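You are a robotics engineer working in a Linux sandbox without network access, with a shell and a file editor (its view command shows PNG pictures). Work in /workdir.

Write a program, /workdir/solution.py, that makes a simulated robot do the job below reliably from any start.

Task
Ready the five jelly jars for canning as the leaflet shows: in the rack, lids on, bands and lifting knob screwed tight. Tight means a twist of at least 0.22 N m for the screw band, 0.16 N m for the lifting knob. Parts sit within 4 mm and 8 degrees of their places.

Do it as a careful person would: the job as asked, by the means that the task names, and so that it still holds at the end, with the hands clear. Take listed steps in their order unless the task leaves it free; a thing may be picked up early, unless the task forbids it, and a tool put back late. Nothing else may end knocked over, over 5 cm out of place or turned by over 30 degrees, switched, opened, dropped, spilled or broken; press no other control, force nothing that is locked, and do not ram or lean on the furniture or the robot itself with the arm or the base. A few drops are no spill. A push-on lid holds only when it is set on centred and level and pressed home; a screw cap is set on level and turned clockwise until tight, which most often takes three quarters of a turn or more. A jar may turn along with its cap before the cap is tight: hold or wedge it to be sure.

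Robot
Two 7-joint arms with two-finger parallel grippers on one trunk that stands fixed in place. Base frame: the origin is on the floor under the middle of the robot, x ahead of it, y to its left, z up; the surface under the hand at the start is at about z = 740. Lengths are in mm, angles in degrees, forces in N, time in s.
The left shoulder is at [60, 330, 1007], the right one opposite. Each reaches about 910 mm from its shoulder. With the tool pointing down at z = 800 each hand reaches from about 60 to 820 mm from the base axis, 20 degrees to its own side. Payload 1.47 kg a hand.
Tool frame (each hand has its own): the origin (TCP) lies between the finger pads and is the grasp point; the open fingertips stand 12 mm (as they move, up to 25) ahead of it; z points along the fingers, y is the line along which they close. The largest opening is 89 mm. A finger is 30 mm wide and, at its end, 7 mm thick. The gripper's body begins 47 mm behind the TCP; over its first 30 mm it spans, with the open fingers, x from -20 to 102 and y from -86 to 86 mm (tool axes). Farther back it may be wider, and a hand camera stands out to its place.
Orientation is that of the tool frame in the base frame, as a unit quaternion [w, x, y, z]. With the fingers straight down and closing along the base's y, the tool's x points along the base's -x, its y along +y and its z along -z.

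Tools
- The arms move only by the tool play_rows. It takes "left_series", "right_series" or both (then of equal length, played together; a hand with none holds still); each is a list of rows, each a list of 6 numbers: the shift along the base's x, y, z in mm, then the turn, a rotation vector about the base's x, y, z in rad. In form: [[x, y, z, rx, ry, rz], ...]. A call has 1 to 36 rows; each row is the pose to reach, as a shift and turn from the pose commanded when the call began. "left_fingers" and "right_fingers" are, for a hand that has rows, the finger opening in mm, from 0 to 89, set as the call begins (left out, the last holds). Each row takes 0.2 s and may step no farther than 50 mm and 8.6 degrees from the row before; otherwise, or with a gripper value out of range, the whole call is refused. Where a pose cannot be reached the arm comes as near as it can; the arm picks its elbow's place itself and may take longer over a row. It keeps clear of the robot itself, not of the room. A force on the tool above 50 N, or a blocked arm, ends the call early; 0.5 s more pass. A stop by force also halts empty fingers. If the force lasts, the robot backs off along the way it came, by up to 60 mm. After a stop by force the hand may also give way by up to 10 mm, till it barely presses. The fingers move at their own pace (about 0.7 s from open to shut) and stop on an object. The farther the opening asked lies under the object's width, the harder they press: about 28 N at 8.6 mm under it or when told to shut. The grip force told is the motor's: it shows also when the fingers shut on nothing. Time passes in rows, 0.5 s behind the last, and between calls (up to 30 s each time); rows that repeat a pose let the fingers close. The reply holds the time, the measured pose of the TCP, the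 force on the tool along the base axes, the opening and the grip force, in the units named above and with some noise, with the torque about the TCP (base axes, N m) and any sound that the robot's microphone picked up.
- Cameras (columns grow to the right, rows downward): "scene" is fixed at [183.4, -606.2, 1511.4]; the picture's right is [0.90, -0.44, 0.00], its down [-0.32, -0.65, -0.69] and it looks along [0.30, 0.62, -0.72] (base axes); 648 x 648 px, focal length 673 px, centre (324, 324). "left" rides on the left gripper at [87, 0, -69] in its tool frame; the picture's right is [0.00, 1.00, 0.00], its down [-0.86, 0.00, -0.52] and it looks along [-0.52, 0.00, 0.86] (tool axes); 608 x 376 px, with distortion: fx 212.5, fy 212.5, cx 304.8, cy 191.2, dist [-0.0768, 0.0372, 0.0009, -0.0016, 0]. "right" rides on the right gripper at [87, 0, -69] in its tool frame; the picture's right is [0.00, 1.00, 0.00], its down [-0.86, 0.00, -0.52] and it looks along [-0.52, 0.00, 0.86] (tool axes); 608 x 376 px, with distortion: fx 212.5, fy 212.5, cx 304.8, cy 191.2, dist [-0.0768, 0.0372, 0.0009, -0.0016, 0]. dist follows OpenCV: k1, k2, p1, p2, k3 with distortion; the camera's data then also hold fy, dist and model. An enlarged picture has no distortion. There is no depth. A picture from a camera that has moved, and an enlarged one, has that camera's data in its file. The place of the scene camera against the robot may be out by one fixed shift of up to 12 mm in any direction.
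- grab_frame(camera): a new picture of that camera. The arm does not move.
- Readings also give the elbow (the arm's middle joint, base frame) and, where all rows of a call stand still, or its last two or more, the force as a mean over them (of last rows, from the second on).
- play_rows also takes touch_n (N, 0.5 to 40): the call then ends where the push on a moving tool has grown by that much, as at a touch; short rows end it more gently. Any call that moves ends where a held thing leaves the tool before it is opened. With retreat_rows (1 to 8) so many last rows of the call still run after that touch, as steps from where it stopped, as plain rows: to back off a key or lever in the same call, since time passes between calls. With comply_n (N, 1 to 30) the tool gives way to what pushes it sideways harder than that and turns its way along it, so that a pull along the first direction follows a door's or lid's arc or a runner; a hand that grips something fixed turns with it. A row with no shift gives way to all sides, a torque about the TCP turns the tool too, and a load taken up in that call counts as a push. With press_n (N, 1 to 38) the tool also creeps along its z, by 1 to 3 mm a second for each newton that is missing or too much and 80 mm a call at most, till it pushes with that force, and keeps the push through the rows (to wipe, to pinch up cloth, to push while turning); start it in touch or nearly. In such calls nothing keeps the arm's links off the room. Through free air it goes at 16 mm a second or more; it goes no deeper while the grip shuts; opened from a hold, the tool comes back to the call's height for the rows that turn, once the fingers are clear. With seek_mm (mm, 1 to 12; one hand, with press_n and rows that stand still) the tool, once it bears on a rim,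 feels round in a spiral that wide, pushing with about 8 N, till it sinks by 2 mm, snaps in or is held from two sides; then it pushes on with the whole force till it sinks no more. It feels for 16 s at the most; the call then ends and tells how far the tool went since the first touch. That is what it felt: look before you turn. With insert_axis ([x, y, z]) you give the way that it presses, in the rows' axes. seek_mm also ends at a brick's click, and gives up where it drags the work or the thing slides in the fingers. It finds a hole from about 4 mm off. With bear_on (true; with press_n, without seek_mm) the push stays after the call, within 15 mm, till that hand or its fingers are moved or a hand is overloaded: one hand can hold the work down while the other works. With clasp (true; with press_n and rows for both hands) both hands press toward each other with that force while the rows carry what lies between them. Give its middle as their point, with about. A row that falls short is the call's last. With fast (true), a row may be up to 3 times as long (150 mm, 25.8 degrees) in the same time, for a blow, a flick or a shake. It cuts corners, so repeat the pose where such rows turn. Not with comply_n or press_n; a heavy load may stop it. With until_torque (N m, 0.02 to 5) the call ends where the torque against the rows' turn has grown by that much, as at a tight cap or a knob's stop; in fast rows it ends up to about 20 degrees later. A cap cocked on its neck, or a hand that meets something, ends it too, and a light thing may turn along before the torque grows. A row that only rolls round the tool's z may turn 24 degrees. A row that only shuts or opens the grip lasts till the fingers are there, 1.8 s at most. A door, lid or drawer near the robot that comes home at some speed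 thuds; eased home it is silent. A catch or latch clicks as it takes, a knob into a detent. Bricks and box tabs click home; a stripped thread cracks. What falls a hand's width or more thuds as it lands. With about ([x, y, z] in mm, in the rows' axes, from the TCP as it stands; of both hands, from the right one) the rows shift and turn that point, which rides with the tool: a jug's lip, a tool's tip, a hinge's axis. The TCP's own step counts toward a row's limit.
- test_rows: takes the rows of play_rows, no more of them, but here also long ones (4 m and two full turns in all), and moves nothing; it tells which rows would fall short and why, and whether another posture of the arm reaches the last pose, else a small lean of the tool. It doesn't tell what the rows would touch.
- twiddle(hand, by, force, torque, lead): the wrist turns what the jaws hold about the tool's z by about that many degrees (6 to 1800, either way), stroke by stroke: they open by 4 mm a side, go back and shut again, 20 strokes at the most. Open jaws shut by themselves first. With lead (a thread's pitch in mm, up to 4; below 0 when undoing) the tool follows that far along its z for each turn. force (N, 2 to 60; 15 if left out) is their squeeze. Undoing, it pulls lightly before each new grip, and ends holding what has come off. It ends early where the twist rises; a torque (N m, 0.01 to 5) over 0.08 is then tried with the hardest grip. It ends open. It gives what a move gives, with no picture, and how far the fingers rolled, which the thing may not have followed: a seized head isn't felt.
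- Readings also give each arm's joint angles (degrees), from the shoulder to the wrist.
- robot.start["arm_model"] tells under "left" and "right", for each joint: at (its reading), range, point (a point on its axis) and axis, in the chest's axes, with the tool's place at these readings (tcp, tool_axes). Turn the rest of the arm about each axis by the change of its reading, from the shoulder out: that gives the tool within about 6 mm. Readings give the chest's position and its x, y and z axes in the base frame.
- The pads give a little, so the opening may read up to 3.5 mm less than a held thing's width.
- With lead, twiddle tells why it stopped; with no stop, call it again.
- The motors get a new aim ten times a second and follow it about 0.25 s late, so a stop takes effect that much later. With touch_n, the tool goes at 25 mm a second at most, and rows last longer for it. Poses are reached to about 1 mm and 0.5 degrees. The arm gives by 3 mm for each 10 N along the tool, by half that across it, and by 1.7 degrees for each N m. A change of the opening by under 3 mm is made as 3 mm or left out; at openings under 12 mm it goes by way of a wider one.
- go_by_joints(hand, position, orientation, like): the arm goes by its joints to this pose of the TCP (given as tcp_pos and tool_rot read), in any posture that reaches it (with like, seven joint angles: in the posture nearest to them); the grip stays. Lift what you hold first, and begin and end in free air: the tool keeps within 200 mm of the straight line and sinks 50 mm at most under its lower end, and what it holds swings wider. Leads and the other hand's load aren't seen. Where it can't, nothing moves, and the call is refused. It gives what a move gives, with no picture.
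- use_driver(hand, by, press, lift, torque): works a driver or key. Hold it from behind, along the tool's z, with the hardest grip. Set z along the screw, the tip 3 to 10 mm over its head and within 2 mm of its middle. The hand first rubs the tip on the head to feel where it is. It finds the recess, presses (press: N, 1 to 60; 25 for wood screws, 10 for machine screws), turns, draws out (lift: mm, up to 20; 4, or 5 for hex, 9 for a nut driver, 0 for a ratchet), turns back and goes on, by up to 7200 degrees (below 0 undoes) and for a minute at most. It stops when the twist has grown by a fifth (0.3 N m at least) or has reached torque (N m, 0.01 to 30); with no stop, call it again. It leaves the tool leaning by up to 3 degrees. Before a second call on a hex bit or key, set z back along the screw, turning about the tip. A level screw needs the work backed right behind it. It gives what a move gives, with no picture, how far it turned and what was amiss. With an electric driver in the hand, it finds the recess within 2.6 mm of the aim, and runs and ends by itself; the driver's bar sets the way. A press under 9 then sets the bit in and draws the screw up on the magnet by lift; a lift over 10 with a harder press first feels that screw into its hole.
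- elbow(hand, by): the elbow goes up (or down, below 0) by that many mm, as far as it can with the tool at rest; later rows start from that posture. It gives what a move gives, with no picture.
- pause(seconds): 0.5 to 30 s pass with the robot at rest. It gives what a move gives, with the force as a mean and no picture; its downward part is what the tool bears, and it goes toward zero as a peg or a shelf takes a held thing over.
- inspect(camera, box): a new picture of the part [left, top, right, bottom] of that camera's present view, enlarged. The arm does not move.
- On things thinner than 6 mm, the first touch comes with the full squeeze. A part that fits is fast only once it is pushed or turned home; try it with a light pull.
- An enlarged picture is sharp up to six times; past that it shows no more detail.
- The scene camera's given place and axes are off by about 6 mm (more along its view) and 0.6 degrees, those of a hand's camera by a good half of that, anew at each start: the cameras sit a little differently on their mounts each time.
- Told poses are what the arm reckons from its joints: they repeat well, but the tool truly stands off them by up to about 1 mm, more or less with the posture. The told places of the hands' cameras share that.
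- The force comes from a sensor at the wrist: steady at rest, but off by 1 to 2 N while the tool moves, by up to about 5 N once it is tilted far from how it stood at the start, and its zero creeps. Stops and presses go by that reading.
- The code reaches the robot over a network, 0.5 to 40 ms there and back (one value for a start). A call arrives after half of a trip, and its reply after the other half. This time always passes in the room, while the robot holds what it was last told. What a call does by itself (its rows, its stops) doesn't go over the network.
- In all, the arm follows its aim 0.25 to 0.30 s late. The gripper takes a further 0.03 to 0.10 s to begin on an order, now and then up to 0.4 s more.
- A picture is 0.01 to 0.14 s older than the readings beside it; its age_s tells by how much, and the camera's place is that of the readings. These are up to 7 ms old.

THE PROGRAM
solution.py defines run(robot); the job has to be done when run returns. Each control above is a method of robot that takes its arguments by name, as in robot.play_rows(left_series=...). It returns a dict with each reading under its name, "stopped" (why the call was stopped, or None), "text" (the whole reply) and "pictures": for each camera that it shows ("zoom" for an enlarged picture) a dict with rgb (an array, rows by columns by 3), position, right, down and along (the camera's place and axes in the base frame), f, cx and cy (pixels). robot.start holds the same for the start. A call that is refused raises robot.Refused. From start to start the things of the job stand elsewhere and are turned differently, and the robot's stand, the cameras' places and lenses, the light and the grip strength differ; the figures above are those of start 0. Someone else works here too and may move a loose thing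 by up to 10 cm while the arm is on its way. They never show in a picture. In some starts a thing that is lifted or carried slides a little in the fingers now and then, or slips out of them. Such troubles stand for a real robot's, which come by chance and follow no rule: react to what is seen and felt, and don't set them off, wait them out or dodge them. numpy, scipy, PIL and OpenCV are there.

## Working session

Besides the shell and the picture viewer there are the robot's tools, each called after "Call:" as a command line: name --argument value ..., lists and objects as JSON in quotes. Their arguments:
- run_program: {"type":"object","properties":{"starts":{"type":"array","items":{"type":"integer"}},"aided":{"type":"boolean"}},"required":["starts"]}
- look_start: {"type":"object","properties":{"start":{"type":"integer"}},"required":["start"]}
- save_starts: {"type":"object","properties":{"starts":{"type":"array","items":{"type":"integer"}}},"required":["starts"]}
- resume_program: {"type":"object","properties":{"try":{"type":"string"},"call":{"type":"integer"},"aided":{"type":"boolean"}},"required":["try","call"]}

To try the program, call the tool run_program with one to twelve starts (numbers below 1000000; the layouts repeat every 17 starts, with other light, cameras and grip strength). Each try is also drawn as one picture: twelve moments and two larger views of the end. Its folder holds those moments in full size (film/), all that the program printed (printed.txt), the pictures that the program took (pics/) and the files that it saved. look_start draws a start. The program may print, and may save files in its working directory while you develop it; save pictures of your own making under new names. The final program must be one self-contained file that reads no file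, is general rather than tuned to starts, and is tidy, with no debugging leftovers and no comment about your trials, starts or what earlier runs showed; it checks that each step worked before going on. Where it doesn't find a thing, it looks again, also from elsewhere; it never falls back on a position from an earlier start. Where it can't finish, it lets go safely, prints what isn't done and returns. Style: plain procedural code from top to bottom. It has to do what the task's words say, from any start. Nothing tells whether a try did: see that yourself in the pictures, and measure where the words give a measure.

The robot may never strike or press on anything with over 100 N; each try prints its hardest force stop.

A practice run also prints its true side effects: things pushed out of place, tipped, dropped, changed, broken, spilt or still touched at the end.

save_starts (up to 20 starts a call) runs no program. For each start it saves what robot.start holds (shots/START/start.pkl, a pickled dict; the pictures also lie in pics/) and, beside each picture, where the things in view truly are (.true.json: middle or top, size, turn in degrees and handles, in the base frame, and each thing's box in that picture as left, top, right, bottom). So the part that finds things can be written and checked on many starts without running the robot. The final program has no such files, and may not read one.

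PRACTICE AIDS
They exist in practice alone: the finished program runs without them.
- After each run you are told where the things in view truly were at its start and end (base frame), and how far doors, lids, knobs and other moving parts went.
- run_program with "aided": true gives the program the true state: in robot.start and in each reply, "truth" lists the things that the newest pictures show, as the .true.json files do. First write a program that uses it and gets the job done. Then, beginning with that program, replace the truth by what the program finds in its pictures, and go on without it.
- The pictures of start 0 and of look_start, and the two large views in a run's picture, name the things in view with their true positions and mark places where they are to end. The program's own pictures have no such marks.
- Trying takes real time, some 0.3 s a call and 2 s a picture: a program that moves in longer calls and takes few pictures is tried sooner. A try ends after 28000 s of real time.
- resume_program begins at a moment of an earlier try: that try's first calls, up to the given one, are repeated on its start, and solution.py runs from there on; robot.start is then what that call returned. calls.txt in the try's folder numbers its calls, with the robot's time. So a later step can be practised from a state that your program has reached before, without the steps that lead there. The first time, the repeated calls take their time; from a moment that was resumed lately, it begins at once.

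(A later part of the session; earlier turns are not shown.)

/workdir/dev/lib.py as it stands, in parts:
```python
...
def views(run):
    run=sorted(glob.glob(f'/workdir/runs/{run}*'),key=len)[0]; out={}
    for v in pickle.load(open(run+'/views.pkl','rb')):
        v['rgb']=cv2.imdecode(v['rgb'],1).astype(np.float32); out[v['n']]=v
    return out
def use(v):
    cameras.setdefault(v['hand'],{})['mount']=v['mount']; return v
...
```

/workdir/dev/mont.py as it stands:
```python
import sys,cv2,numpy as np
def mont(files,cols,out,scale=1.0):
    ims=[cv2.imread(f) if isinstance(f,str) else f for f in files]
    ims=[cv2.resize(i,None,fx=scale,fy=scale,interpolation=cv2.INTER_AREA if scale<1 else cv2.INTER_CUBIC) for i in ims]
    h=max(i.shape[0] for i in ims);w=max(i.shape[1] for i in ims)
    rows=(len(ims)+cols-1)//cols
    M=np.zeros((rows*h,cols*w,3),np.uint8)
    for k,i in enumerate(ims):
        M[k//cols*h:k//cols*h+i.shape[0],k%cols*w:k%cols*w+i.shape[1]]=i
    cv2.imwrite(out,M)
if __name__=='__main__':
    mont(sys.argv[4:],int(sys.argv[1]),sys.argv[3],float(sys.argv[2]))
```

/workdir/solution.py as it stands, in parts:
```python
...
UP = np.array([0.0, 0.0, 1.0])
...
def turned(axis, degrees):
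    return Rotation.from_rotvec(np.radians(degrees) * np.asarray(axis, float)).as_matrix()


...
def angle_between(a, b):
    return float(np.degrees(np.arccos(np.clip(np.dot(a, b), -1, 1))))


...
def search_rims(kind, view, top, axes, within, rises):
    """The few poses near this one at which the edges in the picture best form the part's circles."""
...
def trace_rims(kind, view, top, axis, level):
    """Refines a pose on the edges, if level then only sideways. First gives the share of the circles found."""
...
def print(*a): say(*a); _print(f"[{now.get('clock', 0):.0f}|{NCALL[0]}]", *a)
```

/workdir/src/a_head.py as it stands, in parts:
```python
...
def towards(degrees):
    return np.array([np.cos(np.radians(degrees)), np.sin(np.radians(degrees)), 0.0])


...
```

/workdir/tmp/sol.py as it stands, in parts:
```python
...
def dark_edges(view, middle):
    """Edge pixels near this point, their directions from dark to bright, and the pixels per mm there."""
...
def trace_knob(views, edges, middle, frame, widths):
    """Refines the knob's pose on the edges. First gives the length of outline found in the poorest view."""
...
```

View /workdir/tmp/m.png

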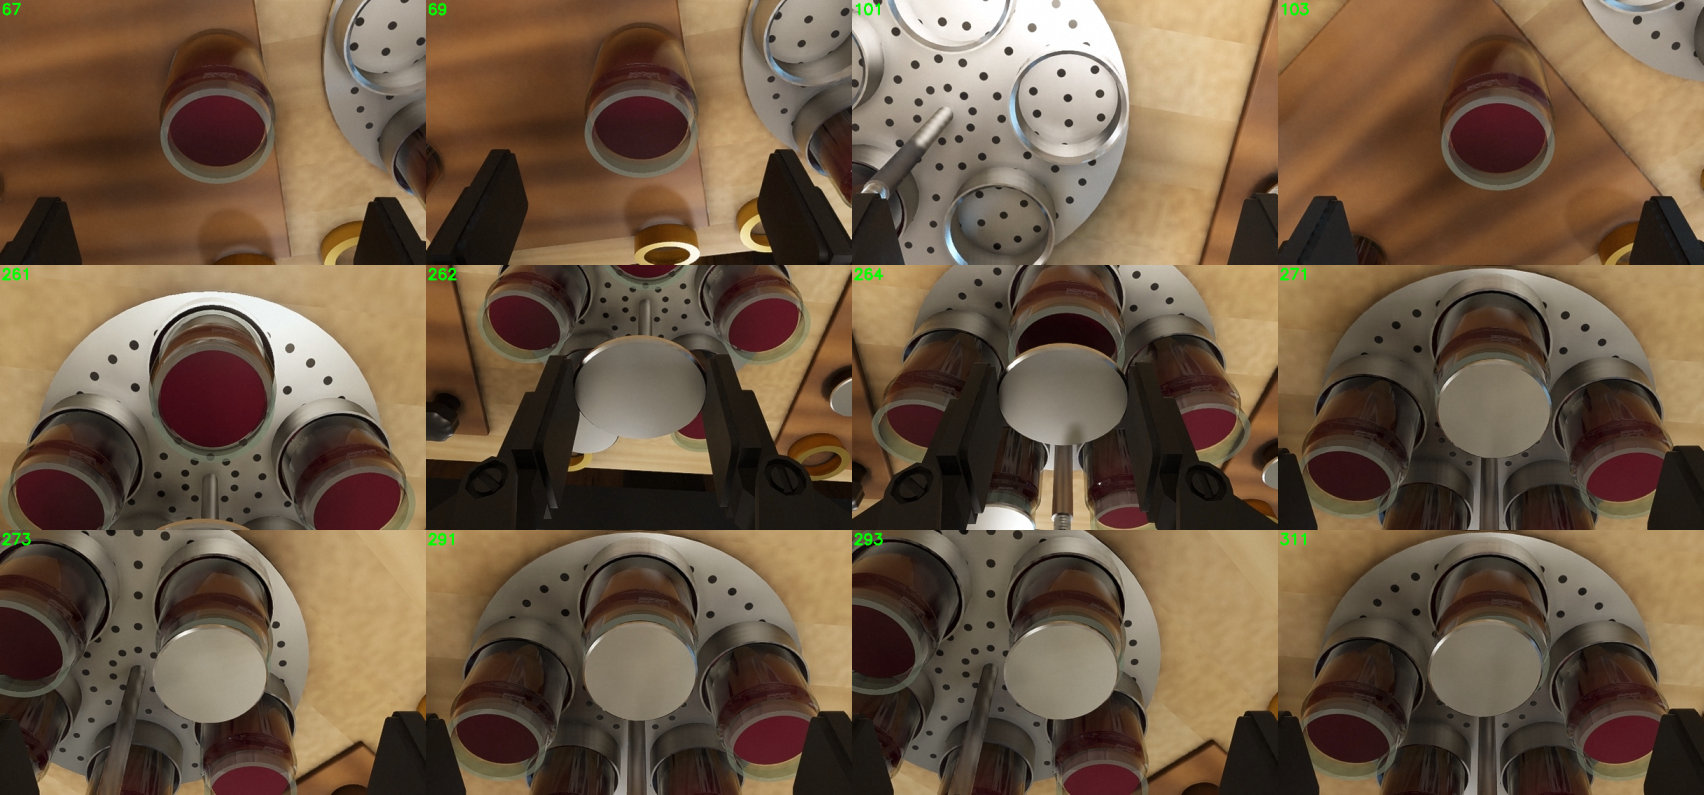

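```bash
cd /workdir && cat > tmp/probe.py <<'E'
import numpy as np
def run(robot):
    r = robot.start
    keys = ['left_tcp_pos','left_tool_rot','left_ft_force','left_torque','left_finger_gap','left_grasp_force','left_joint angles','stopped']
    print([r.get(k) for k in keys]); print(r['text'][:500])
    r = robot.play_rows(left_series=[[0,0,z,0,0,0] for z in (7,14,20,20)]); print([r.get(k) for k in keys]); print(r['text'][:300])
    r = robot.play_rows(left_series=[[0,0,0,0,0,0]]*2); print([r.get(k) for k in keys])
E
cp tmp/probe.py solution.py
cat > tmp/heldlid.py <<'E'
import sys; sys.path.insert(0,'/workdir/dev')
from lib import *
from multiprocessing import Pool
np.set_printoptions(precision=1,suppress=True,linewidth=200)
def job(run):
    out=[]
    for k,v in views(run).items():
        h=v['held']
        if h.get('kind')!='lid' or v['P'] is None or not v['truth'] or h['part']['shape']!='lid': continue
        top=v['tcp']+v['tool']@h['top']; axis=v['tool']@h['axis']
        if np.linalg.norm(top-v['P'])>1.5 or axis[2]<.9: continue
        use(v); ts=[t for t in v['truth'] if t['name'].endswith('lid')]
        if not ts: continue
        t=min(ts,key=lambda t:np.linalg.norm(np.array(t['centre'])-top)); T=np.array(t['centre'])+[0,0,2.5]
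        if np.linalg.norm(T-top)>20: continue
        def best(axes,rises,lev):
            return max((trace_rims('lid',v,*g,lev) for g in search_rims('lid',v,top,axes,12,rises)),key=lambda f:f[0])
        A=best([UP],(0,),True)
        B=best([UP],(-6,-4,-2,0,2),True)
        C=best([turned(v['tool'][:,1],x)@axis for x in (0,-6,6,-12,12,-18,18)],range(-9,4,3),False)
        out.append((run,k,t['tilt'],top-T,[(f[0],f[1]-T,angle_between(f[2],UP)) for f in (A,B,C)]))
    return out
if __name__=='__main__':
    runs=[os.path.basename(r) for r in sorted(glob.glob('/workdir/runs/03[45]_start*')+glob.glob('/workdir/runs/040_start*'))]
    R=sum(Pool(os.cpu_count()).map(job,runs),[]); pickle.dump(R,open('/workdir/tmp/heldlid.pkl','wb')); print(len(R))
    for i,n in enumerate('ABC'):
        e=np.array([np.hypot(*r[4][i][1][:2]) for r in R]); q=np.array([r[4][i][0] for r in R])
        print(n,'err',np.percentile(e,[50,90,97,100]),'q',np.percentile(q,[0,3,10,50])*100)
    e=np.array([np.hypot(*r[3][:2]) for r in R]); print('prior',np.percentile(e,[50,90,97,100]))
    for r in R:
        if np.hypot(*r[4][0][1][:2])>1.8 or r[4][0][0]<.72: print(r[0],r[1],'t',r[2],r[3],*[f'| {q:.2f} {e} {a:.0f}' for q,e,a in r[4]])
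E
nproc; OMP_NUM_THREADS=1 timeout 560 python tmp/heldlid.py
```

```text
2
336
A err [ 1.1  2.1  3.4 12.9] q [45.3 58.6 66.  89.3]
B err [1.2 2.3 2.7 4.1] q [71.  78.3 85.3 92.9]
C err [1.3 2.  2.3 8.9] q [65.6 87.2 90.  93.8]
prior [0.9 1.8 2.6 4.7]
034_start1 162 t 1 [-0.1 -0.5 -1.3] | 0.67 [ 0.3 -1.2 -1.3] 0 | 0.89 [-1.2 -1.9 -3.2] 0 | 0.95 [-0.9 -1.7 -2.6] 1
034_start1 183 t 0 [-0.8 -0.2 -0.4] | 0.69 [-0.5 -0.9 -0.4] 0 | 0.94 [-2.3  0.6 -2.3] 0 | 0.95 [-1.6 -0.1 -1.3] 0
034_start1 203 t 1 [-0.4 -1.   0. ] | 0.68 [ 0.4 -1.5  0. ] 0 | 0.95 [-1.7 -2.5 -1.9] 0 | 0.96 [-1.1 -1.9 -1.1] 1
034_start1 205 t 1 [ 0.1 -1.3 -0.3] | 0.67 [-0.8 -1.1 -0.3] 0 | 0.92 [-2.1 -2.3 -2.2] 0 | 0.96 [-1.4 -1.7 -1.5] 1
034_start35 181 t 2 [0.1 0.5 2.8] | 0.72 [2.2 2.6 2.8] 0 | 0.76 [ 0.4 -2.2 -1.2] 0 | 0.93 [ 0.1 -0.6 -0.1] 2
034_start35 183 t 2 [1.7 2.7 2.4] | 0.76 [1.8 2.7 2.4] 0 | 0.83 [0.8 0.6 0.4] 0 | 0.89 [-0.3 -0.5 -0.5] 2
034_start35 201 t 1 [-0.6 -0.4  4.7] | 0.50 [1.4 2.7 4.7] 0 | 0.92 [-1.  -1.2 -1.3] 0 | 0.93 [-0.9 -1.1 -1.2] 1
034_start35 203 t 1 [1.1 3.2 5. ] | 0.55 [2.2 3.6 5. ] 0 | 0.88 [-1.2 -0.5 -1. ] 0 | 0.89 [-1.2 -0.6 -0.8] 1
034_start35 209 t 5 [2.5 3.  5.1] | 0.62 [1.5 2.3 5.1] 0 | 0.80 [ 1.5 -0.1  3.1] 0 | 0.95 [-0.8 -1.2 -1. ] 4
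034_start35 211 t 5 [1.6 3.2 4.6] | 0.71 [1.6 3.1 4.6] 0 | 0.71 [1.6 3.1 4.6] 0 | 0.94 [-0.8 -0.3 -1.6] 5
034_start36 164 t 1 [ 0.4 -1.   0.1] | 0.67 [ 0.4 -1.8  0.1] 0 | 0.93 [-1.4 -0.1 -1.8] 0 | 0.95 [-0.7 -0.3 -1.2] 1
034_start36 166 t 1 [ 0.3 -1.7 -0.8] | 0.66 [ 0.3 -1.8 -0.8] 0 | 0.94 [-1.3  0.  -2.7] 0 | 0.95 [-0.8 -0.3 -2.2] 1
034_start36 184 t 0 [ 0.  -1.2 -0.5] | 0.56 [ 0.9 -1.3 -0.5] 0 | 0.92 [-0.9 -2.1 -2.4] 0 | 0.93 [-0.8 -2.1 -2.3] 0
034_start36 186 t 0 [ 0.2 -1.  -0.5] | 0.66 [ 0.4 -0.8 -0.5] 0 | 0.89 [-0.7 -2.1 -2.4] 0 | 0.90 [-0.4 -1.9 -2. ] 1
034_start36 224 t 0 [ 1.  -1.6  0.3] | 0.76 [ 0.9 -2.   0.2] 0 | 0.93 [-1.5 -1.7 -1.6] 0 | 0.94 [-0.7 -1.7 -1. ] 0
034_start36 244 t 0 [ 0.7 -1.5 -0. ] | 0.58 [ 1.3 -1.2 -0.1] 0 | 0.88 [-0.7 -1.6 -2. ] 0 | 0.89 [-0.6 -1.6 -1.8] 0
034_start36 246 t 1 [ 0.7 -0.8 -0.3] | 0.68 [ 0.4 -1.6 -0.3] 0 | 0.94 [-1.5 -1.2 -2.2] 0 | 0.95 [-1.2 -1.2 -1.7] 1
034_start37 160 t 0 [-1.5 -1.3  0. ] | 0.73 [-1.6 -1.3  0. ] 0 | 0.97 [-0.8  0.9 -2.1] 0 | 0.95 [-0.7  1.3 -2.7] 0
034_start37 200 t 2 [0.6 0.6 2.9] | 0.76 [2.1 0.5 2.9] 0 | 0.76 [2.1 0.5 2.9] 0 | 0.91 [-0.9 -0.1  0.7] 2
034_start37 202 t 2 [3.  0.6 2.1] | 0.69 [3.1 0.5 2.1] 0 | 0.72 [-1.6 -1.8 -1.9] 0 | 0.93 [-0.1 -0.1 -0.4] 2
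034_start40 158 t 1 [-0.3  0.6 -0.3] | 0.67 [ 0.   0.4 -0.4] 0 | 0.92 [-1.6  1.6 -2.3] 0 | 0.93 [-1.2  1.2 -1.4] 1
034_start40 160 t 1 [0.7 0.8 0.3] | 0.62 [0.7 1.  0.3] 0 | 0.94 [-0.9  2.2 -1.6] 0 | 0.94 [-0.5  1.7 -0.8] 1
034_start40 178 t 1 [-0.7  0.5  0.3] | 0.62 [0.1 0.2 0.3] 0 | 0.90 [-1.4  1.1 -1.6] 0 | 0.93 [-1.2  0.9 -1.1] 1
034_start40 180 t 1 [0.6 0.1 0. ] | 0.67 [0.8 0.1 0.1] 0 | 0.93 [-0.7  1.  -2. ] 0 | 0.94 [-0.5  0.7 -1. ] 2
034_start40 242 t 1 [-0.4 -2.1  0.2] | 0.90 [-0.4 -2.2  0.2] 0 | 0.90 [-0.4 -2.2  0.2] 0 | 0.96 [-0.6 -2.4 -1. ] 1
034_start42 161 t 1 [ 0.4  0.5 -0. ] | 0.65 [ 1.2  0.1 -0. ] 0 | 0.93 [-0.8 -1.4 -2. ] 0 | 0.94 [-0.4 -1.5 -1.8] 1
034_start42 163 t 1 [ 1. -1.  0.] | 0.72 [ 0.8 -1.  -0. ] 0 | 0.91 [-0.9 -1.4 -1.9] 0 | 0.91 [-0.4 -1.3 -1.5] 1
034_start42 182 t 0 [ 0.7  0.5 -0. ] | 0.53 [ 0.4 -0.5 -0.1] 0 | 0.90 [-1.3  0.5 -2. ] 0 | 0.90 [-1.   0.3 -1.4] 0
034_start42 184 t 0 [ 0.  -1.  -0.3] | 0.66 [-0.2 -0.8 -0.3] 0 | 0.91 [-1.7  0.1 -2.2] 0 | 0.93 [-1.4 -0.2 -1.5] 0
034_start42 202 t 1 [-0.   0.3 -0. ] | 0.62 [ 0.8 -1.  -0.1] 0 | 0.95 [-0.2 -1.5 -2. ] 0 | 0.95 [ 0.2 -1.3 -1.4] 0
034_start42 204 t 1 [ 1.   0.7 -0.1] | 0.69 [ 1.   0.7 -0.1] 0 | 0.91 [-0.1 -0.7 -2. ] 0 | 0.93 [ 0.3 -0.5 -1.5] 0
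034_start42 222 t 1 [-0.6  1.   0.4] | 0.66 [1.2 0.4 0.4] 0 | 0.89 [ 0.1 -0.  -1.6] 0 | 0.93 [ 0.3  0.1 -0.6] 2
034_start42 224 t 1 [ 1.9  0.4 -0. ] | 0.70 [ 1.3  0.2 -0.1] 0 | 0.86 [ 0.9  0.1 -2. ] 0 | 0.89 [ 1.   0.1 -1.7] 0
034_start42 244 t 1 [1.4 0.7 0.5] | 0.68 [ 1.2 -0.   0.5] 0 | 0.93 [ 0.6 -0.4 -1.5] 0 | 0.89 [ 0.6 -0.4 -1.5] 1
034_start43 161 t 0 [-0.2  0.1 -0.5] | 0.71 [ 0.2 -0.3 -0.5] 0 | 0.92 [-1.1  0.6 -2.6] 0 | 0.93 [-1.2  0.7 -3.1] 0
034_start43 182 t 0 [-1.4  0.2 -0. ] | 0.65 [-1.9 -0.  -0. ] 0 | 0.97 [-1.8  0.  -2.1] 0 | 0.96 [-1.9  0.  -2.7] 1
034_start43 184 t 0 [-2.2  0.1 -0. ] | 0.65 [-2.1  0.  -0. ] 0 | 0.96 [-2.1  0.1 -2.1] 0 | 0.95 [-0.1 -0.7 -3.1] 28
034_start44 202 t 1 [-1.2  0.3 -0.2] | 0.70 [-1.   0.4 -0.1] 0 | 0.95 [-0.5 -0.1  1.8] 0 | 0.94 [-0.9  0.1  0.9] 1
034_start47 161 t 0 [-0.8  0.8 -1.2] | 0.81 [-2.7 -0.3 -1.2] 0 | 0.84 [-1.   0.3  0.7] 0 | 0.92 [-1.5  0.1 -0. ] 0
034_start47 163 t 1 [-2.2 -1.3 -1. ] | 0.90 [-1.7 -1.6 -0.9] 0 | 0.90 [-1.7 -1.6 -0.9] 0 | 0.96 [-1.  -1.   0.1] 1
034_start47 181 t 0 [-0.3  0.5 -0.7] | 0.89 [-1.8  0.5 -0.7] 0 | 0.89 [-1.8  0.5 -0.7] 0 | 0.89 [-1.7  0.5 -0.5] 1
034_start47 201 t 1 [-0.6  0.4 -1.1] | 0.65 [-3.8  1.  -1.1] 0 | 0.91 [-1.4  0.3  0.8] 0 | 0.93 [-1.8  0.2  0.5] 1
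034_start47 203 t 1 [-3.2  1.1 -1.4] | 0.71 [-2.6  0.  -1.4] 0 | 0.89 [-0.8  0.4  0.5] 0 | 0.89 [-1.2  0.3  0.2] 1
034_start47 245 t 0 [-1.3  1.7 -0.1] | 0.89 [-1.2  1.6 -0.1] 0 | 0.89 [-1.2  1.6 -0.1] 0 | 0.90 [-1.1  1.6 -0. ] 0
034_start51 200 t 0 [-0.9  0.4  3.1] | 0.64 [3.6 0.9 3.1] 0 | 0.92 [-1.3  0.3 -0.9] 0 | 0.93 [-1.1  0.3 -0.7] 1
035_start41 168 t 0 [-0.2  0.5 -0.5] | 0.65 [-0.3  0.6 -0.6] 0 | 0.94 [-1.1 -0.8 -2.5] 0 | 0.95 [-1.1 -0.8 -2.4] 1
035_start41 170 t 0 [-0.3  0.7 -0.8] | 0.67 [ 0.1 -0.2 -0.8] 0 | 0.95 [-1.1 -0.8 -2.7] 0 | 0.84 [-0.3  0.4 -2.1] 3
035_start41 228 t 0 [-0.4  0.3  0.5] | 0.57 [0.5 0.1 0.5] 0 | 0.94 [-0.6 -0.5 -1.5] 0 | 0.93 [-0.6 -0.5 -1.8] 1
035_start41 230 t 0 [0.5 0.1 0.5] | 0.58 [8.3 7.5 0.4] 0 | 0.91 [-0.6 -0.4 -1.6] 0 | 0.90 [-0.6 -0.5 -1.8] 0
035_start41 252 t 1 [-1.1  1.5 -1.4] | 0.89 [-1.1  1.5 -1.3] 0 | 0.89 [-1.1  1.5 -1.3] 0 | 0.94 [-1.   1.4 -1. ] 1
035_start41 270 t 1 [-1.4  2.4 -1.6] | 0.97 [-1.5  2.1 -1.6] 0 | 0.97 [-1.5  2.1 -1.6] 0 | 0.97 [-1.3  1.9 -1.2] 1
035_start41 272 t 1 [-0.7  2.1 -1.5] | 0.95 [-0.7  2.1 -1.5] 0 | 0.95 [-0.7  2.1 -1.5] 0 | 0.95 [-0.6  1.9 -1. ] 1
035_start41 294 t 0 [-0.3 -0.2 -1. ] | 0.69 [-0.9  0.2 -1.1] 0 | 0.91 [-1.1 -0.3 -3. ] 0 | 0.96 [-1.1 -0.3 -3. ] 0
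035_start56 220 t 1 [1.3 0.  0.6] | 0.61 [2.1 0.  0.6] 0 | 0.91 [-0.  -1.3 -1.3] 0 | 0.91 [ 0.5 -1.  -0.7] 0
035_start56 222 t 1 [ 2.2 -0.1 -0.5] | 0.72 [ 2.3 -0.1 -0.5] 0 | 0.89 [ 0.1 -1.5 -2.4] 0 | 0.89 [ 0.6 -1.1 -1.8] 0
035_start56 242 t 0 [ 1.6 -0.8 -0. ] | 0.97 [ 1.6 -0.9 -0.1] 0 | 0.97 [ 1.6 -0.9 -0.1] 0 | 0.96 [ 1.8 -1.5 -0.7] 1
035_start58 257 t 1 [ 0.5 -0.1  1.5] | 0.69 [1.  0.6 1.5] 0 | 0.94 [ 0.  -0.6 -0.6] 0 | 0.93 [-0.  -0.8 -0.7] 1
035_start58 259 t 1 [0.7 0.1 1.2] | 0.45 [11.   6.6  1.1] 0 | 0.90 [-0.4 -1.2 -0.9] 0 | 0.91 [-0.3 -1.1 -1. ] 2
035_start60 159 t 0 [-0.2  0.2  0.2] | 0.69 [-0.5  0.   0.1] 0 | 0.94 [-0.7  0.2 -1.8] 0 | 0.96 [-0.6  0.2 -1.6] 0
035_start63 192 t 0 [ 0.1 -0.7 -0.2] | 0.64 [ 0.3 -1.3 -0.2] 0 | 0.92 [-1.1 -2.  -2.1] 0 | 0.94 [-0.3 -1.7 -1.3] 0
035_start63 194 t 0 [ 0.2 -1.1 -0.4] | 0.63 [ 1.  -0.7 -0.4] 0 | 0.92 [-0.9 -2.1 -2.3] 0 | 0.92 [-0.3 -1.5 -1.4] 0
035_start63 254 t 1 [-0.9 -3.9  3.8] | 0.52 [-2.3 -3.8  3.8] 0 | 0.97 [ 0.3 -0.2 -0.3] 0 | 0.97 [ 0.5  0.4 -1. ] 1
035_start63 256 t 1 [-2.7 -3.9  3.5] | 0.56 [-0.5 -4.5  3.5] 0 | 0.94 [-0.   0.  -0.6] 0 | 0.94 [ 0.1  0.7 -1.4] 1
035_start64 181 t 1 [-0.1 -1.1 -1. ] | 0.93 [-0.7 -1.8 -1. ] 0 | 0.93 [-0.7 -1.8 -1. ] 0 | 0.91 [-0.9 -1.7 -1.3] 1
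035_start64 244 t 1 [-0.5 -2.1 -0.2] | 0.96 [-0.5 -2.  -0.3] 0 | 0.96 [-0.5 -2.  -0.3] 0 | 0.94 [-0.9 -2.  -0.6] 1
040_start63 200 t 1 [ 0.4 -0.1 -0.8] | 0.67 [ 0.5 -0.2 -0.8] 0 | 0.88 [ 0.5  1.3 -2.7] 0 | 0.91 [ 0.4  1.1 -2.4] 0
040_start66 156 t 1 [-0.3  0.7 -0.4] | 0.70 [-0.1  0.3 -0.4] 0 | 0.92 [-1.6  1.7 -2.3] 0 | 0.93 [-1.1  1.2 -1.4] 1
040_start66 198 t 0 [-0.4  0.5 -0.5] | 0.66 [ 0.4 -0.6 -0.6] 0 | 0.95 [-1.2 -1.2 -2.5] 0 | 0.95 [-1.  -1.1 -2.3] 0
040_start66 200 t 0 [ 0.1 -0.  -0.4] | 0.57 [-0.2 -0.1 -0.4] 0 | 0.93 [-1.6 -0.7 -2.3] 0 | 0.93 [-1.4 -0.5 -2. ] 0
040_start66 218 t 1 [-0.9  1.8 -0.1] | 0.81 [-0.8  2.1 -0.1] 0 | 0.93 [ 0.3 -0.3 -2. ] 0 | 0.94 [ 0.4  0.3 -1.6] 1
040_start66 220 t 1 [-0.3  1.8  0.1] | 0.74 [-0.3  1.8  0. ] 0 | 0.93 [ 0.7 -0.6 -1.9] 0 | 0.93 [ 0.7  0.1 -1.4] 1
040_start67 165 t 1 [ 0.3  1.6 -0.4] | 0.95 [ 0.2  2.1 -0.5] 0 | 0.95 [ 0.2  2.1 -0.5] 0 | 0.96 [-0.   2.2 -0.9] 1
040_start67 209 t 1 [0.3 0.3 0.5] | 0.62 [ 1.3 -0.4  0.4] 0 | 0.93 [-0.4 -1.1 -1.5] 0 | 0.95 [ 0.  -0.8 -0.6] 1
040_start68 262 t 0 [0.6 0.1 2.5] | 0.68 [ 4.  -0.7  2.5] 0 | 0.87 [-1.3 -0.4 -1.5] 0 | 0.87 [-1.3 -0.3 -1.5] 0
040_start68 264 t 0 [ 4.2 -0.3  2.9] | 0.63 [4.4 0.5 2.9] 0 | 0.88 [-1.1 -0.  -1.1] 0 | 0.89 [-0.9 -0.  -1. ] 0
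040_start70 165 t 0 [-0.2 -0.  -0.1] | 0.93 [-1.9 -0.2 -0.1] 0 | 0.93 [-1.9 -0.2 -0.1] 0 | 0.93 [-1.6 -0.2  0.2] 0
040_start71 218 t 0 [ 0.8 -1.2  0.4] | 0.95 [ 1.6 -1.4  0.4] 0 | 0.95 [ 1.6 -1.4  0.4] 0 | 0.96 [ 1.5 -1.2  0.6] 0
040_start72 181 t 1 [ 1.2 -0.3 -0.2] | 0.69 [ 1.2 -0.4 -0.2] 0 | 0.78 [ 1.  -2.4 -2.1] 0 | 0.86 [ 1.  -1.8 -1.3] 1
040_start72 199 t 0 [ 1.5 -0.6 -0.1] | 0.71 [ 1.2 -0.8 -0.1] 0 | 0.85 [-1.1 -1.  -2. ] 0 | 0.91 [-0.3 -1.2 -1.5] 0
040_start72 219 t 1 [1.  0.1 0.3] | 0.83 [ 2.2 -0.1  0.3] 0 | 0.95 [-0.4 -1.5 -1.7] 0 | 0.95 [-0.1 -1.3 -1.4] 0
040_start72 221 t 1 [ 2.3 -0.5  0.2] | 0.79 [ 2.3 -0.5  0.2] 0 | 0.92 [-0.3 -1.8 -1.8] 0 | 0.93 [-0.  -1.6 -1.5] 0
040_start72 242 t 1 [ 2.1 -1.3  0.2] | 0.83 [ 2.1 -1.5  0.2] 0 | 0.90 [-0.6 -0.8 -1.8] 0 | 0.92 [-0.1 -0.7 -1.3] 1
040_start73 187 t 1 [-0.3  0.5 -0.6] | 0.71 [-0.4  0.5 -0.7] 0 | 0.77 [-2.8  0.2 -2.6] 0 | 0.92 [-1.3  0.6 -1.1] 1
040_start73 209 t 0 [-0.1  1.   0.1] | 0.69 [0.5 0.  0.1] 0 | 0.91 [-0.2 -0.8 -1.8] 0 | 0.77 [-3.  -8.  -5.5] 9
040_start73 211 t 0 [ 0.3 -0.2 -0.2] | 0.62 [-0.2  0.6 -0.3] 0 | 0.94 [-0.4 -1.2 -2.2] 0 | 0.92 [-0.3 -1.  -1.9] 0
040_start73 229 t 1 [-0.5  0.6 -0.3] | 0.68 [ 0.5  0.4 -0.4] 0 | 0.89 [ 0.6 -1.8 -2.2] 0 | 0.93 [ 0.5 -1.  -1.5] 0
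040_start73 231 t 1 [ 0.7  0.2 -0.2] | 0.67 [ 0.7  0.  -0.2] 0 | 0.86 [ 0.7 -2.1 -2.1] 0 | 0.92 [ 0.7 -1.4 -1.3] 1
040_start74 179 t 1 [-0.3  0.6 -0.1] | 0.69 [-0.5  0.9 -0.1] 0 | 0.93 [-1.1  1.4 -2.1] 0 | 0.94 [-0.8  1.1 -1.4] 1
040_start75 167 t 0 [ 0.9 -0.8 -0.3] | 0.78 [ 1.1 -1.7 -0.3] 0 | 0.95 [ 0.  -2.2 -2.2] 0 | 0.96 [ 0.6 -1.9 -1.3] 0
040_start75 169 t 0 [ 0.9 -1.8 -0.3] | 0.92 [ 0.7 -1.7 -0.4] 0 | 0.94 [-0.  -2.5 -2.2] 0 | 0.96 [ 0.3 -2.  -1.3] 0
040_start75 187 t 0 [ 0.9 -0.7 -0.7] | 0.96 [ 1.3 -1.6 -0.8] 0 | 0.96 [ 1.3 -1.6 -0.8] 0 | 0.96 [ 0.4 -2.  -1.5] 0
040_start75 189 t 0 [ 1.2 -1.7 -0.1] | 0.95 [ 0.7 -1.8 -0.2] 0 | 0.95 [ 0.7 -1.8 -0.2] 0 | 0.95 [ 0.2 -2.  -0.8] 0
040_start75 207 t 0 [ 0.8 -1.5 -0.1] | 0.93 [ 1.2 -2.5 -0.2] 0 | 0.93 [ 0.1 -3.1 -2.1] 0 | 0.96 [ 0.4 -2.9 -1.3] 0
040_start75 209 t 0 [ 1.2 -1.9 -0.7] | 0.94 [ 1.  -1.9 -0.8] 0 | 0.94 [ 1.  -1.9 -0.8] 0 | 0.93 [ 0.4 -2.2 -1.8] 0
040_start75 227 t 0 [ 0.6 -1.2 -0.4] | 0.97 [ 1.1 -1.8 -0.4] 0 | 0.97 [ 1.1 -1.8 -0.4] 0 | 0.94 [ 0.9 -2.  -1.6] 2
040_start75 229 t 0 [ 0.7 -2.3 -0.2] | 0.94 [ 0.6 -2.3 -0.2] 0 | 0.94 [ 0.6 -2.3 -0.2] 0 | 0.94 [ 0.4 -2.4 -1.4] 0
040_start75 247 t 0 [ 0.1 -1.   0.1] | 0.96 [ 0.6 -1.7  0.1] 0 | 0.96 [ 0.6 -1.7  0.1] 0 | 0.95 [ 0.3 -1.7 -0.9] 0
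040_start75 249 t 0 [ 0.7 -2.2  0.3] | 0.95 [ 0.6 -2.2  0.2] 0 | 0.95 [ 0.6 -2.2  0.2] 0 | 0.94 [ 0.4 -2.3 -0.7] 1
040_start76 219 t 0 [-0.1  0.2 -0.8] | 0.68 [ 0.4 -0.2 -0.8] 0 | 0.85 [-0.5 -0.6 -2.7] 0 | 0.96 [-0.3 -0.5 -1.9] 1
040_start76 260 t 0 [-1.   0.3 -0.2] | 0.63 [-0.8  0.1 -0.3] 0 | 0.93 [-2.5  1.  -2.1] 0 | 0.95 [-2.   0.7 -1.4] 0
040_start76 262 t 0 [-0.3  0.  -0.5] | 0.67 [-0.5  0.1 -0.6] 0 | 0.89 [-2.1  1.  -2.5] 0 | 0.93 [-1.6  0.6 -1.6] 0
040_start76 280 t 2 [-1.   0.2  1.7] | 0.62 [-0.1  1.8  1.7] 0 | 0.90 [-1.6 -0.9 -2.4] 0 | 0.89 [-1.4 -0.6 -1.7] 2
040_start76 282 t 2 [0.1 1.3 2.5] | 0.69 [1.9 0.7 2.4] 0 | 0.92 [-1.7 -1.8 -1.6] 0 | 0.90 [-1.4 -1.3 -0.8] 2
040_start77 220 t 0 [ 0.8  0.5 -0.7] | 0.67 [ 0.8  0.5 -0.8] 0 | 0.93 [-1.3 -0.9 -2.8] 0 | 0.93 [-1.3 -0.9 -2.8] 1
040_start77 240 t 0 [0.7 0.5 0.1] | 0.64 [ 1.  -0.2  0.1] 0 | 0.94 [-0.9 -0.7 -1.9] 0 | 0.94 [-0.9 -0.6 -2.3] 1
040_start77 258 t 0 [1.  0.5 0.2] | 0.66 [0.7 0.6 0.2] 0 | 0.95 [-0.2 -0.6 -1.8] 0 | 0.95 [-0.4 -0.6 -2.1] 0
040_start77 260 t 0 [-0.   1.4 -0.1] | 0.69 [ 0.1  1.4 -0.1] 0 | 0.95 [-1.1  0.2 -2.1] 0 | 0.95 [-1.2  0.2 -2.3] 1
```

Call:
resume_program --try "040_start76" --call 72

```text
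start 76: the program ran to its end; ended at 109 s after 2 calls; force stops 0; side effects: jelly jar4 is still touched; picture: runs/041_start76/film.png
truly, at the start (base frame, mm): canner rack middle [660.0, 40.0, 799.0], turned -90.0 degrees; plum jelly jar middle [630.0, 398.0, 783.0], turned -90.0 degrees; flat jar lid middle [641.0, -173.0, 763.0], turned -90.0 degrees; plum jelly jar middle [630.0, 310.0, 783.0], turned -90.0 degrees; flat jar lid middle [641.0, -261.0, 763.0], turned -90.0 degrees; plum jelly jar middle [770.0, 352.0, 781.0], turned 125.0 degrees; flat jar lid middle [642.0, -349.0, 763.0], turned -90.0 degrees; plum jelly jar middle [652.0, 521.0, 776.0], turned -26.0 degrees; flat jar lid middle [729.0, -172.0, 763.0], turned -90.0 degrees; plum jelly jar middle [674.0, 210.0, 783.0], turned -34.0 degrees; flat jar lid middle [729.0, -260.0, 763.0], turned -90.0 degrees; screw band middle [553.0, -173.0, 755.0], turned 90.0 degrees; screw band middle [533.0, -258.0, 755.0], turned 8.0 degrees; screw band middle [496.0, -63.0, 748.0], turned 10.0 degrees; screw band middle [499.0, 130.0, 748.0], turned -165.0 degrees; screw band middle [491.0, 224.0, 753.0], turned 125.0 degrees
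truly, at the end (base frame, mm): canner rack middle [660.0, 40.0, 800.0], turned -90.0 degrees; plum jelly jar middle [630.0, 398.0, 783.0], turned -90.0 degrees; flat jar lid middle [641.0, -173.0, 763.0], turned -90.0 degrees; plum jelly jar middle [602.0, 83.0, 782.0], turned -52.0 degrees; flat jar lid middle [641.0, -261.0, 763.0], turned -90.0 degrees; plum jelly jar middle [770.0, 352.0, 781.0], turned 125.0 degrees; flat jar lid middle [642.0, -349.0, 763.0], turned -90.0 degrees; plum jelly jar middle [652.0, 521.0, 776.0], turned -26.0 degrees; flat jar lid middle [729.0, -172.0, 763.0], turned -90.0 degrees; plum jelly jar middle [673.0, 210.0, 783.0], turned -34.0 degrees; flat jar lid middle [729.0, -260.0, 763.0], turned -90.0 degrees; screw band middle [553.0, -173.0, 755.0], turned 90.0 degrees; screw band middle [533.0, -258.0, 755.0], turned 8.0 degrees; screw band middle [496.0, -63.0, 748.0], turned 10.0 degrees; screw band middle [499.0, 130.0, 748.0], turned -165.0 degrees; screw band middle [491.0, 224.0, 753.0], turned 125.0 degrees
[[674.1, 209.6, 801.9], [0.001, 0.995, -0.1, 0.0], [0.2, 0.1, 0.4], [-0.02, -0.01, -0.01], 54.9, 28.2, [8.3, 40.7, 3.6, 86.8, -2.8, 52.6, 1.2], None]
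clock: 106.7
left_tcp_pos: [674.1, 209.6, 801.9]
left_tool_rot: [0.001, 0.995, -0.1, 0.0]
left_ft_force: [0.2, 0.1, 0.4]
left_mean force: [-0.01, 0.19, 0.36]
left_torque: [-0.02, -0.01, -0.01]
left_finger_gap: 54.9
left_grasp_force: 28.2
left_joint angles: [8.3, 40.7, 3.6, 86.8, -2.8, 52.6, 1.2]
left_elbow: [288.0, 294.0, 1194.8]
right_tcp_pos: [380.9, -479.5, 990.1]
right_tool_rot: [0.0, 0.996, 0.0, 0.087]
right_ft_force: [0.2, -0.2, 0.0]
right_mean force: [0.09, -0.15, -0.11]
right_torque: [0.
[[674.6, 210.1, 827.1], [0.001, 0.995, -0.1, 0.002], [-0.8, 0.0, 6.2], [0.18, -0.01, 0.02], 48.4, 23.9, [8.2, 38.5, 3.7, 86.1, -2.7, 55.2, 1.1], None]
clock: 108.0
left_tcp_pos: [674.6, 210.1, 827.1]
left_tool_rot: [0.001, 0.995, -0.1, 0.002]
left_ft_force: [-0.8, 0.0, 6.2]
left_torque: [0.18, -0.01, 0.02]
left_finger_gap: 48.4
left_grasp_force: 23.9
left_joint angles: [8.2, 38.5, 3.7, 86.1, -2.7, 55.2, 1.1]
left_elbow: [281.1, 295.0, 1204.0]
righ
[[674.7, 210.0, 827.1], [0.0, 0.995, -0.1, 0.003], [-0.5, 0.0, 6.1], [-0.02, 0.01, 0.01], 48.4, 23.3, [8.2, 38.5, 3.7, 86.1, -2.7, 55.2, 1.2], None]
```

```bash
cd /workdir && python - <<'E'
s=open('tmp/heldlid.py').read()
a=s.index("        A=best("); b=s.index("        out.append")
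s=s[:a]+"        C=best([turned(v['tool'][:,1],x)@axis for x in (0,-6,6)],range(-9,4,3),False); A=B=C\n"+s[b:]
a=s.index("    for i,n in")
s=s[:a]+'''    for least in (.73,.8,.85):
        e=np.array([np.hypot(*(r[4][2][1] if r[4][2][0]>least else r[3])[:2]) for r in R]); print(least,np.percentile(e,[50,90,97,100]),sum(r[4][2][0]<=least for r in R),max(r[4][2][2]-r[2] for r in R if r[4][2][0]>least))
'''
open('tmp/heldlid2.py','w').write(s.replace('heldlid.pkl','heldlid2.pkl'))
E
OMP_NUM_THREADS=1 timeout 560 python tmp/heldlid2.py
```

```text
336
0.73 [1.2 1.9 2.2 2.9] 0 3.2832841307147262
0.8 [1.2 1.9 2.2 2.9] 0 3.2832841307147262
0.85 [1.2 1.9 2.2 2.9] 0 3.2832841307147262
```

```bash
cd /workdir && cat > tmp/kn.py <<'E'
import sys; sys.path.insert(0,'/workdir/dev')
from lib import *
np.set_printoptions(precision=1,suppress=True,linewidth=200)
V=views('040_start75')
def mk(views, middle, tilts):
    frames = [turned(towards(a), tilt) for tilt, step in tilts for a in range(0, 360, step)]
    edges = [dark_edges(view, middle) for view in views]
    rough = sorted((trace_knob(views, edges, middle, frame, (9, 4)) for frame in frames), key=lambda fit: -fit[0])
    found, top, frame = max((trace_knob(views, edges, top - 16 * frame[:, 2], frame @ turned(UP, spin), (3, 1.5, 1))
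                             for _, top, frame in rough[:3] for spin in (0, 15, 30)), key=lambda fit: fit[0])
    return round(found),top,frame[:,2]*100
for ks in ((421,423,425),(463,465,467),(805,807,809),(848,850,852),(362,364,366)):
    vs=[use(V[k]) for k in ks]; m=vs[0]['P']
    print(ks,m,mk(vs,m,((0,360),(25,60),(67,30))),mk(vs,m,((0,360),(25,60),(67,30),(166,90))))
E
python tmp/kn.py; sed -n '236,275p' runs/040_start75/log.txt | cut -c1-170
```

```text
(421, 423, 425) [758.  568.  760.5] (83, array([764.6, 570.3, 760.1]), array([ 5.5, -3. , 99.8])) (130, array([763.6, 570.6, 736.7]), array([  -2.6,    0.2, -100. ]))
(463, 465, 467) [685.2 546.  760.5] (87, array([684.6, 547.9, 760.2]), array([ 1.8, -3.4, 99.9])) (122, array([684.5, 548.2, 737. ]), array([  -0.2,   -0.1, -100. ]))
(805, 807, 809) [625.  504.5 738. ] (90, array([624.3, 504.4, 760.4]), array([-2.7, -6.4, 99.8])) (121, array([624.7, 505.1, 737. ]), array([   0.3,   -0.1, -100. ]))
(848, 850, 852) [646.  486.  760.5] (127, array([663. , 493.9, 765.5]), array([86.5, 29.9, 40.4])) (127, array([663. , 493.9, 765.5]), array([86.5, 29.9, 40.4]))
(362, 364, 366) [626.  470.  760.5] (108, array([626.8, 488.9, 763.7]), array([ 3.5, 93.1, 36.4])) (108, array([626.8, 488.9, 763.7]), array([ 3.5, 93.1, 36.4]))
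[561|366]    knob 3 128 (array([626.9, 488.9, 764.4]), array([ 4. , 92.3, 38.3]))
[576|386] right knob [626.9 488.9 764.4] [ 4.  92.3 38.3] 132 (('left', 33), array([685.2, 526. , 782.5]), array([0., 0., 1.]), 'tool', array([ 52. ,  16.3, -83.9]))
[578|387] pick knob left 33
[584|390]    knob 4 123 (array([627. , 488.9, 764.7]), array([ 4.3, 92.1, 38.7]))
[590|392]    feel False [-0.5 -0.2  0.5] [0.1, 0.1, 0.3]
[593|394]    gap 39.1 27.9 [-18  48 -12  77  39  78  43]
[600|396]   !! stopped in row 12 (left hand): the held thing left the tool; the commanded pose is now the measured one heard: thud | stopped in row 12 (left hand): the he
[600|396] Mishap: the left hand was stopped on its way.
[600|396]    NOT holding 0.0
[600|396]    NOT holding 0.0
[614|417] stock knob [[758, 568]]
[632|425]    knob 3 72 (array([764.7, 570.7, 760.5]), array([ 7.2, -0.1, 99.7]))
[646|445] right knob [764.7 570.7 760.5] [  0.   0. 100.] 138 (('left', 15), array([685.2, 546. , 782.5]), array([0., 0., 1.]), 'tool', array([ 24.5,   8.5, -96.6]))
[649|446] pick knob left 15
[655|449]    knob 4 79 (array([764.3, 570.2, 760.1]), array([ 3.6, -3.5, 99.9]))
[660|451]    feel False [ 0.7  0.1 -0.1] [0.6, -0.2, 0.4]
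[663|453]    gap 40.1 28.0 [-12  57 -11  65  12  43  -6]
[674|456]    feel False [ 0.7  0.8 -0.1] [0.4, -0.2, 0.2]
[676|458]    set down [ -8  37 -12  96  13  32  -8]
[695|467]    knob 3 100 (array([684.1, 546. , 760.3]), array([ -3.1, -20.2,  97.9]))
[709|487] right knob [684.1 546.  760.3] [ -3.1 -20.2  97.9] 129 (('left', 0), array([625.2, 506. , 782.5]), array([0., 0., 1.]), 'tool', array([   0.,    0., -100.]))
[711|488] pick knob left 0
[716|490]    knob 4 93 (array([684.4, 546.5, 760.4]), array([ -0.9, -15.5,  98.8]))
[721|492]    feel False [ 0.5 -0.3 -0.4] [0.6, 0.1, 0.0]
[724|494]    gap 39.6 27.8 [ -8  46 -11  82  -3  47  65]
[736|498]    feel False [0.3 0.2 0.3] [0.4, 0.1, 0.4]
[739|500]    set down [-18  31   1 101   0  44   0]
[759|510]    knob 3 91 (array([624.5, 504.8, 760.5]), array([ -2.1,  -1.6, 100. ]))
[765|512]    rack l 34 [684.4  47.3 746.   -2.7] (array([0.4, 0.3]), -93.0)
[780|518]    rack l 33 [684.4  47.5 746.   -2.8] (array([0.4, 0.5]), -93.0)
[780|518] turn 3 213 144
[786|520]    feel False [ 0.1  0.4 -0.3] [0.5, -0.3, 0.3]
[791|523]    feel False [ 0.4  0.2 -0.6] [0.3, -0.2, 0.6]
[797|525]    both (array([3.8, 5.2, 0.1]), [4.8, 4.5, 0.3]) (array([-1.2, -2.5, -2.1]), [-3.0, -5.4, -0.9])
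[798|526]    both (array([-0.1, -0.1, -0.1]), [5.3, 4.3, 0.4]) (array([-0.4,  1. , -0.7]), [-2.7, -4.6, -1.9])
[802|529]    turned [0.4, -0.1, 0.6] [-1.4, -0.9, -1.6] [610.6  90.9 790.1] [  17   58   39  102 -138   78  137]
[806|532]    band l free q0.98 [626.6  91.6 828.9] d[1.2 1.2 0.9] tilt 1.0 err [0.7 0.6 0.5] t0
[811|534]    feel False [-0.4 -0.8  0.2] [1.0, -0.1, 0.1]
[822|539]    twist 96.0 False [626.7  91.3 831.2] -48 [-1.5, 0.3, 4.3] T 0.05 -0.01 56.9 [611.4  90.7 789.3] [1.2, -0.6, -5.3]
[834|544]    twist 96.0 False [626.9  91.  831.4] -48 [-0.6, 0.1, 4.2] T 0.04 -0.01 57.6 [611.5  90.9 789.2] [0.9, -0.7, -5.3]
```

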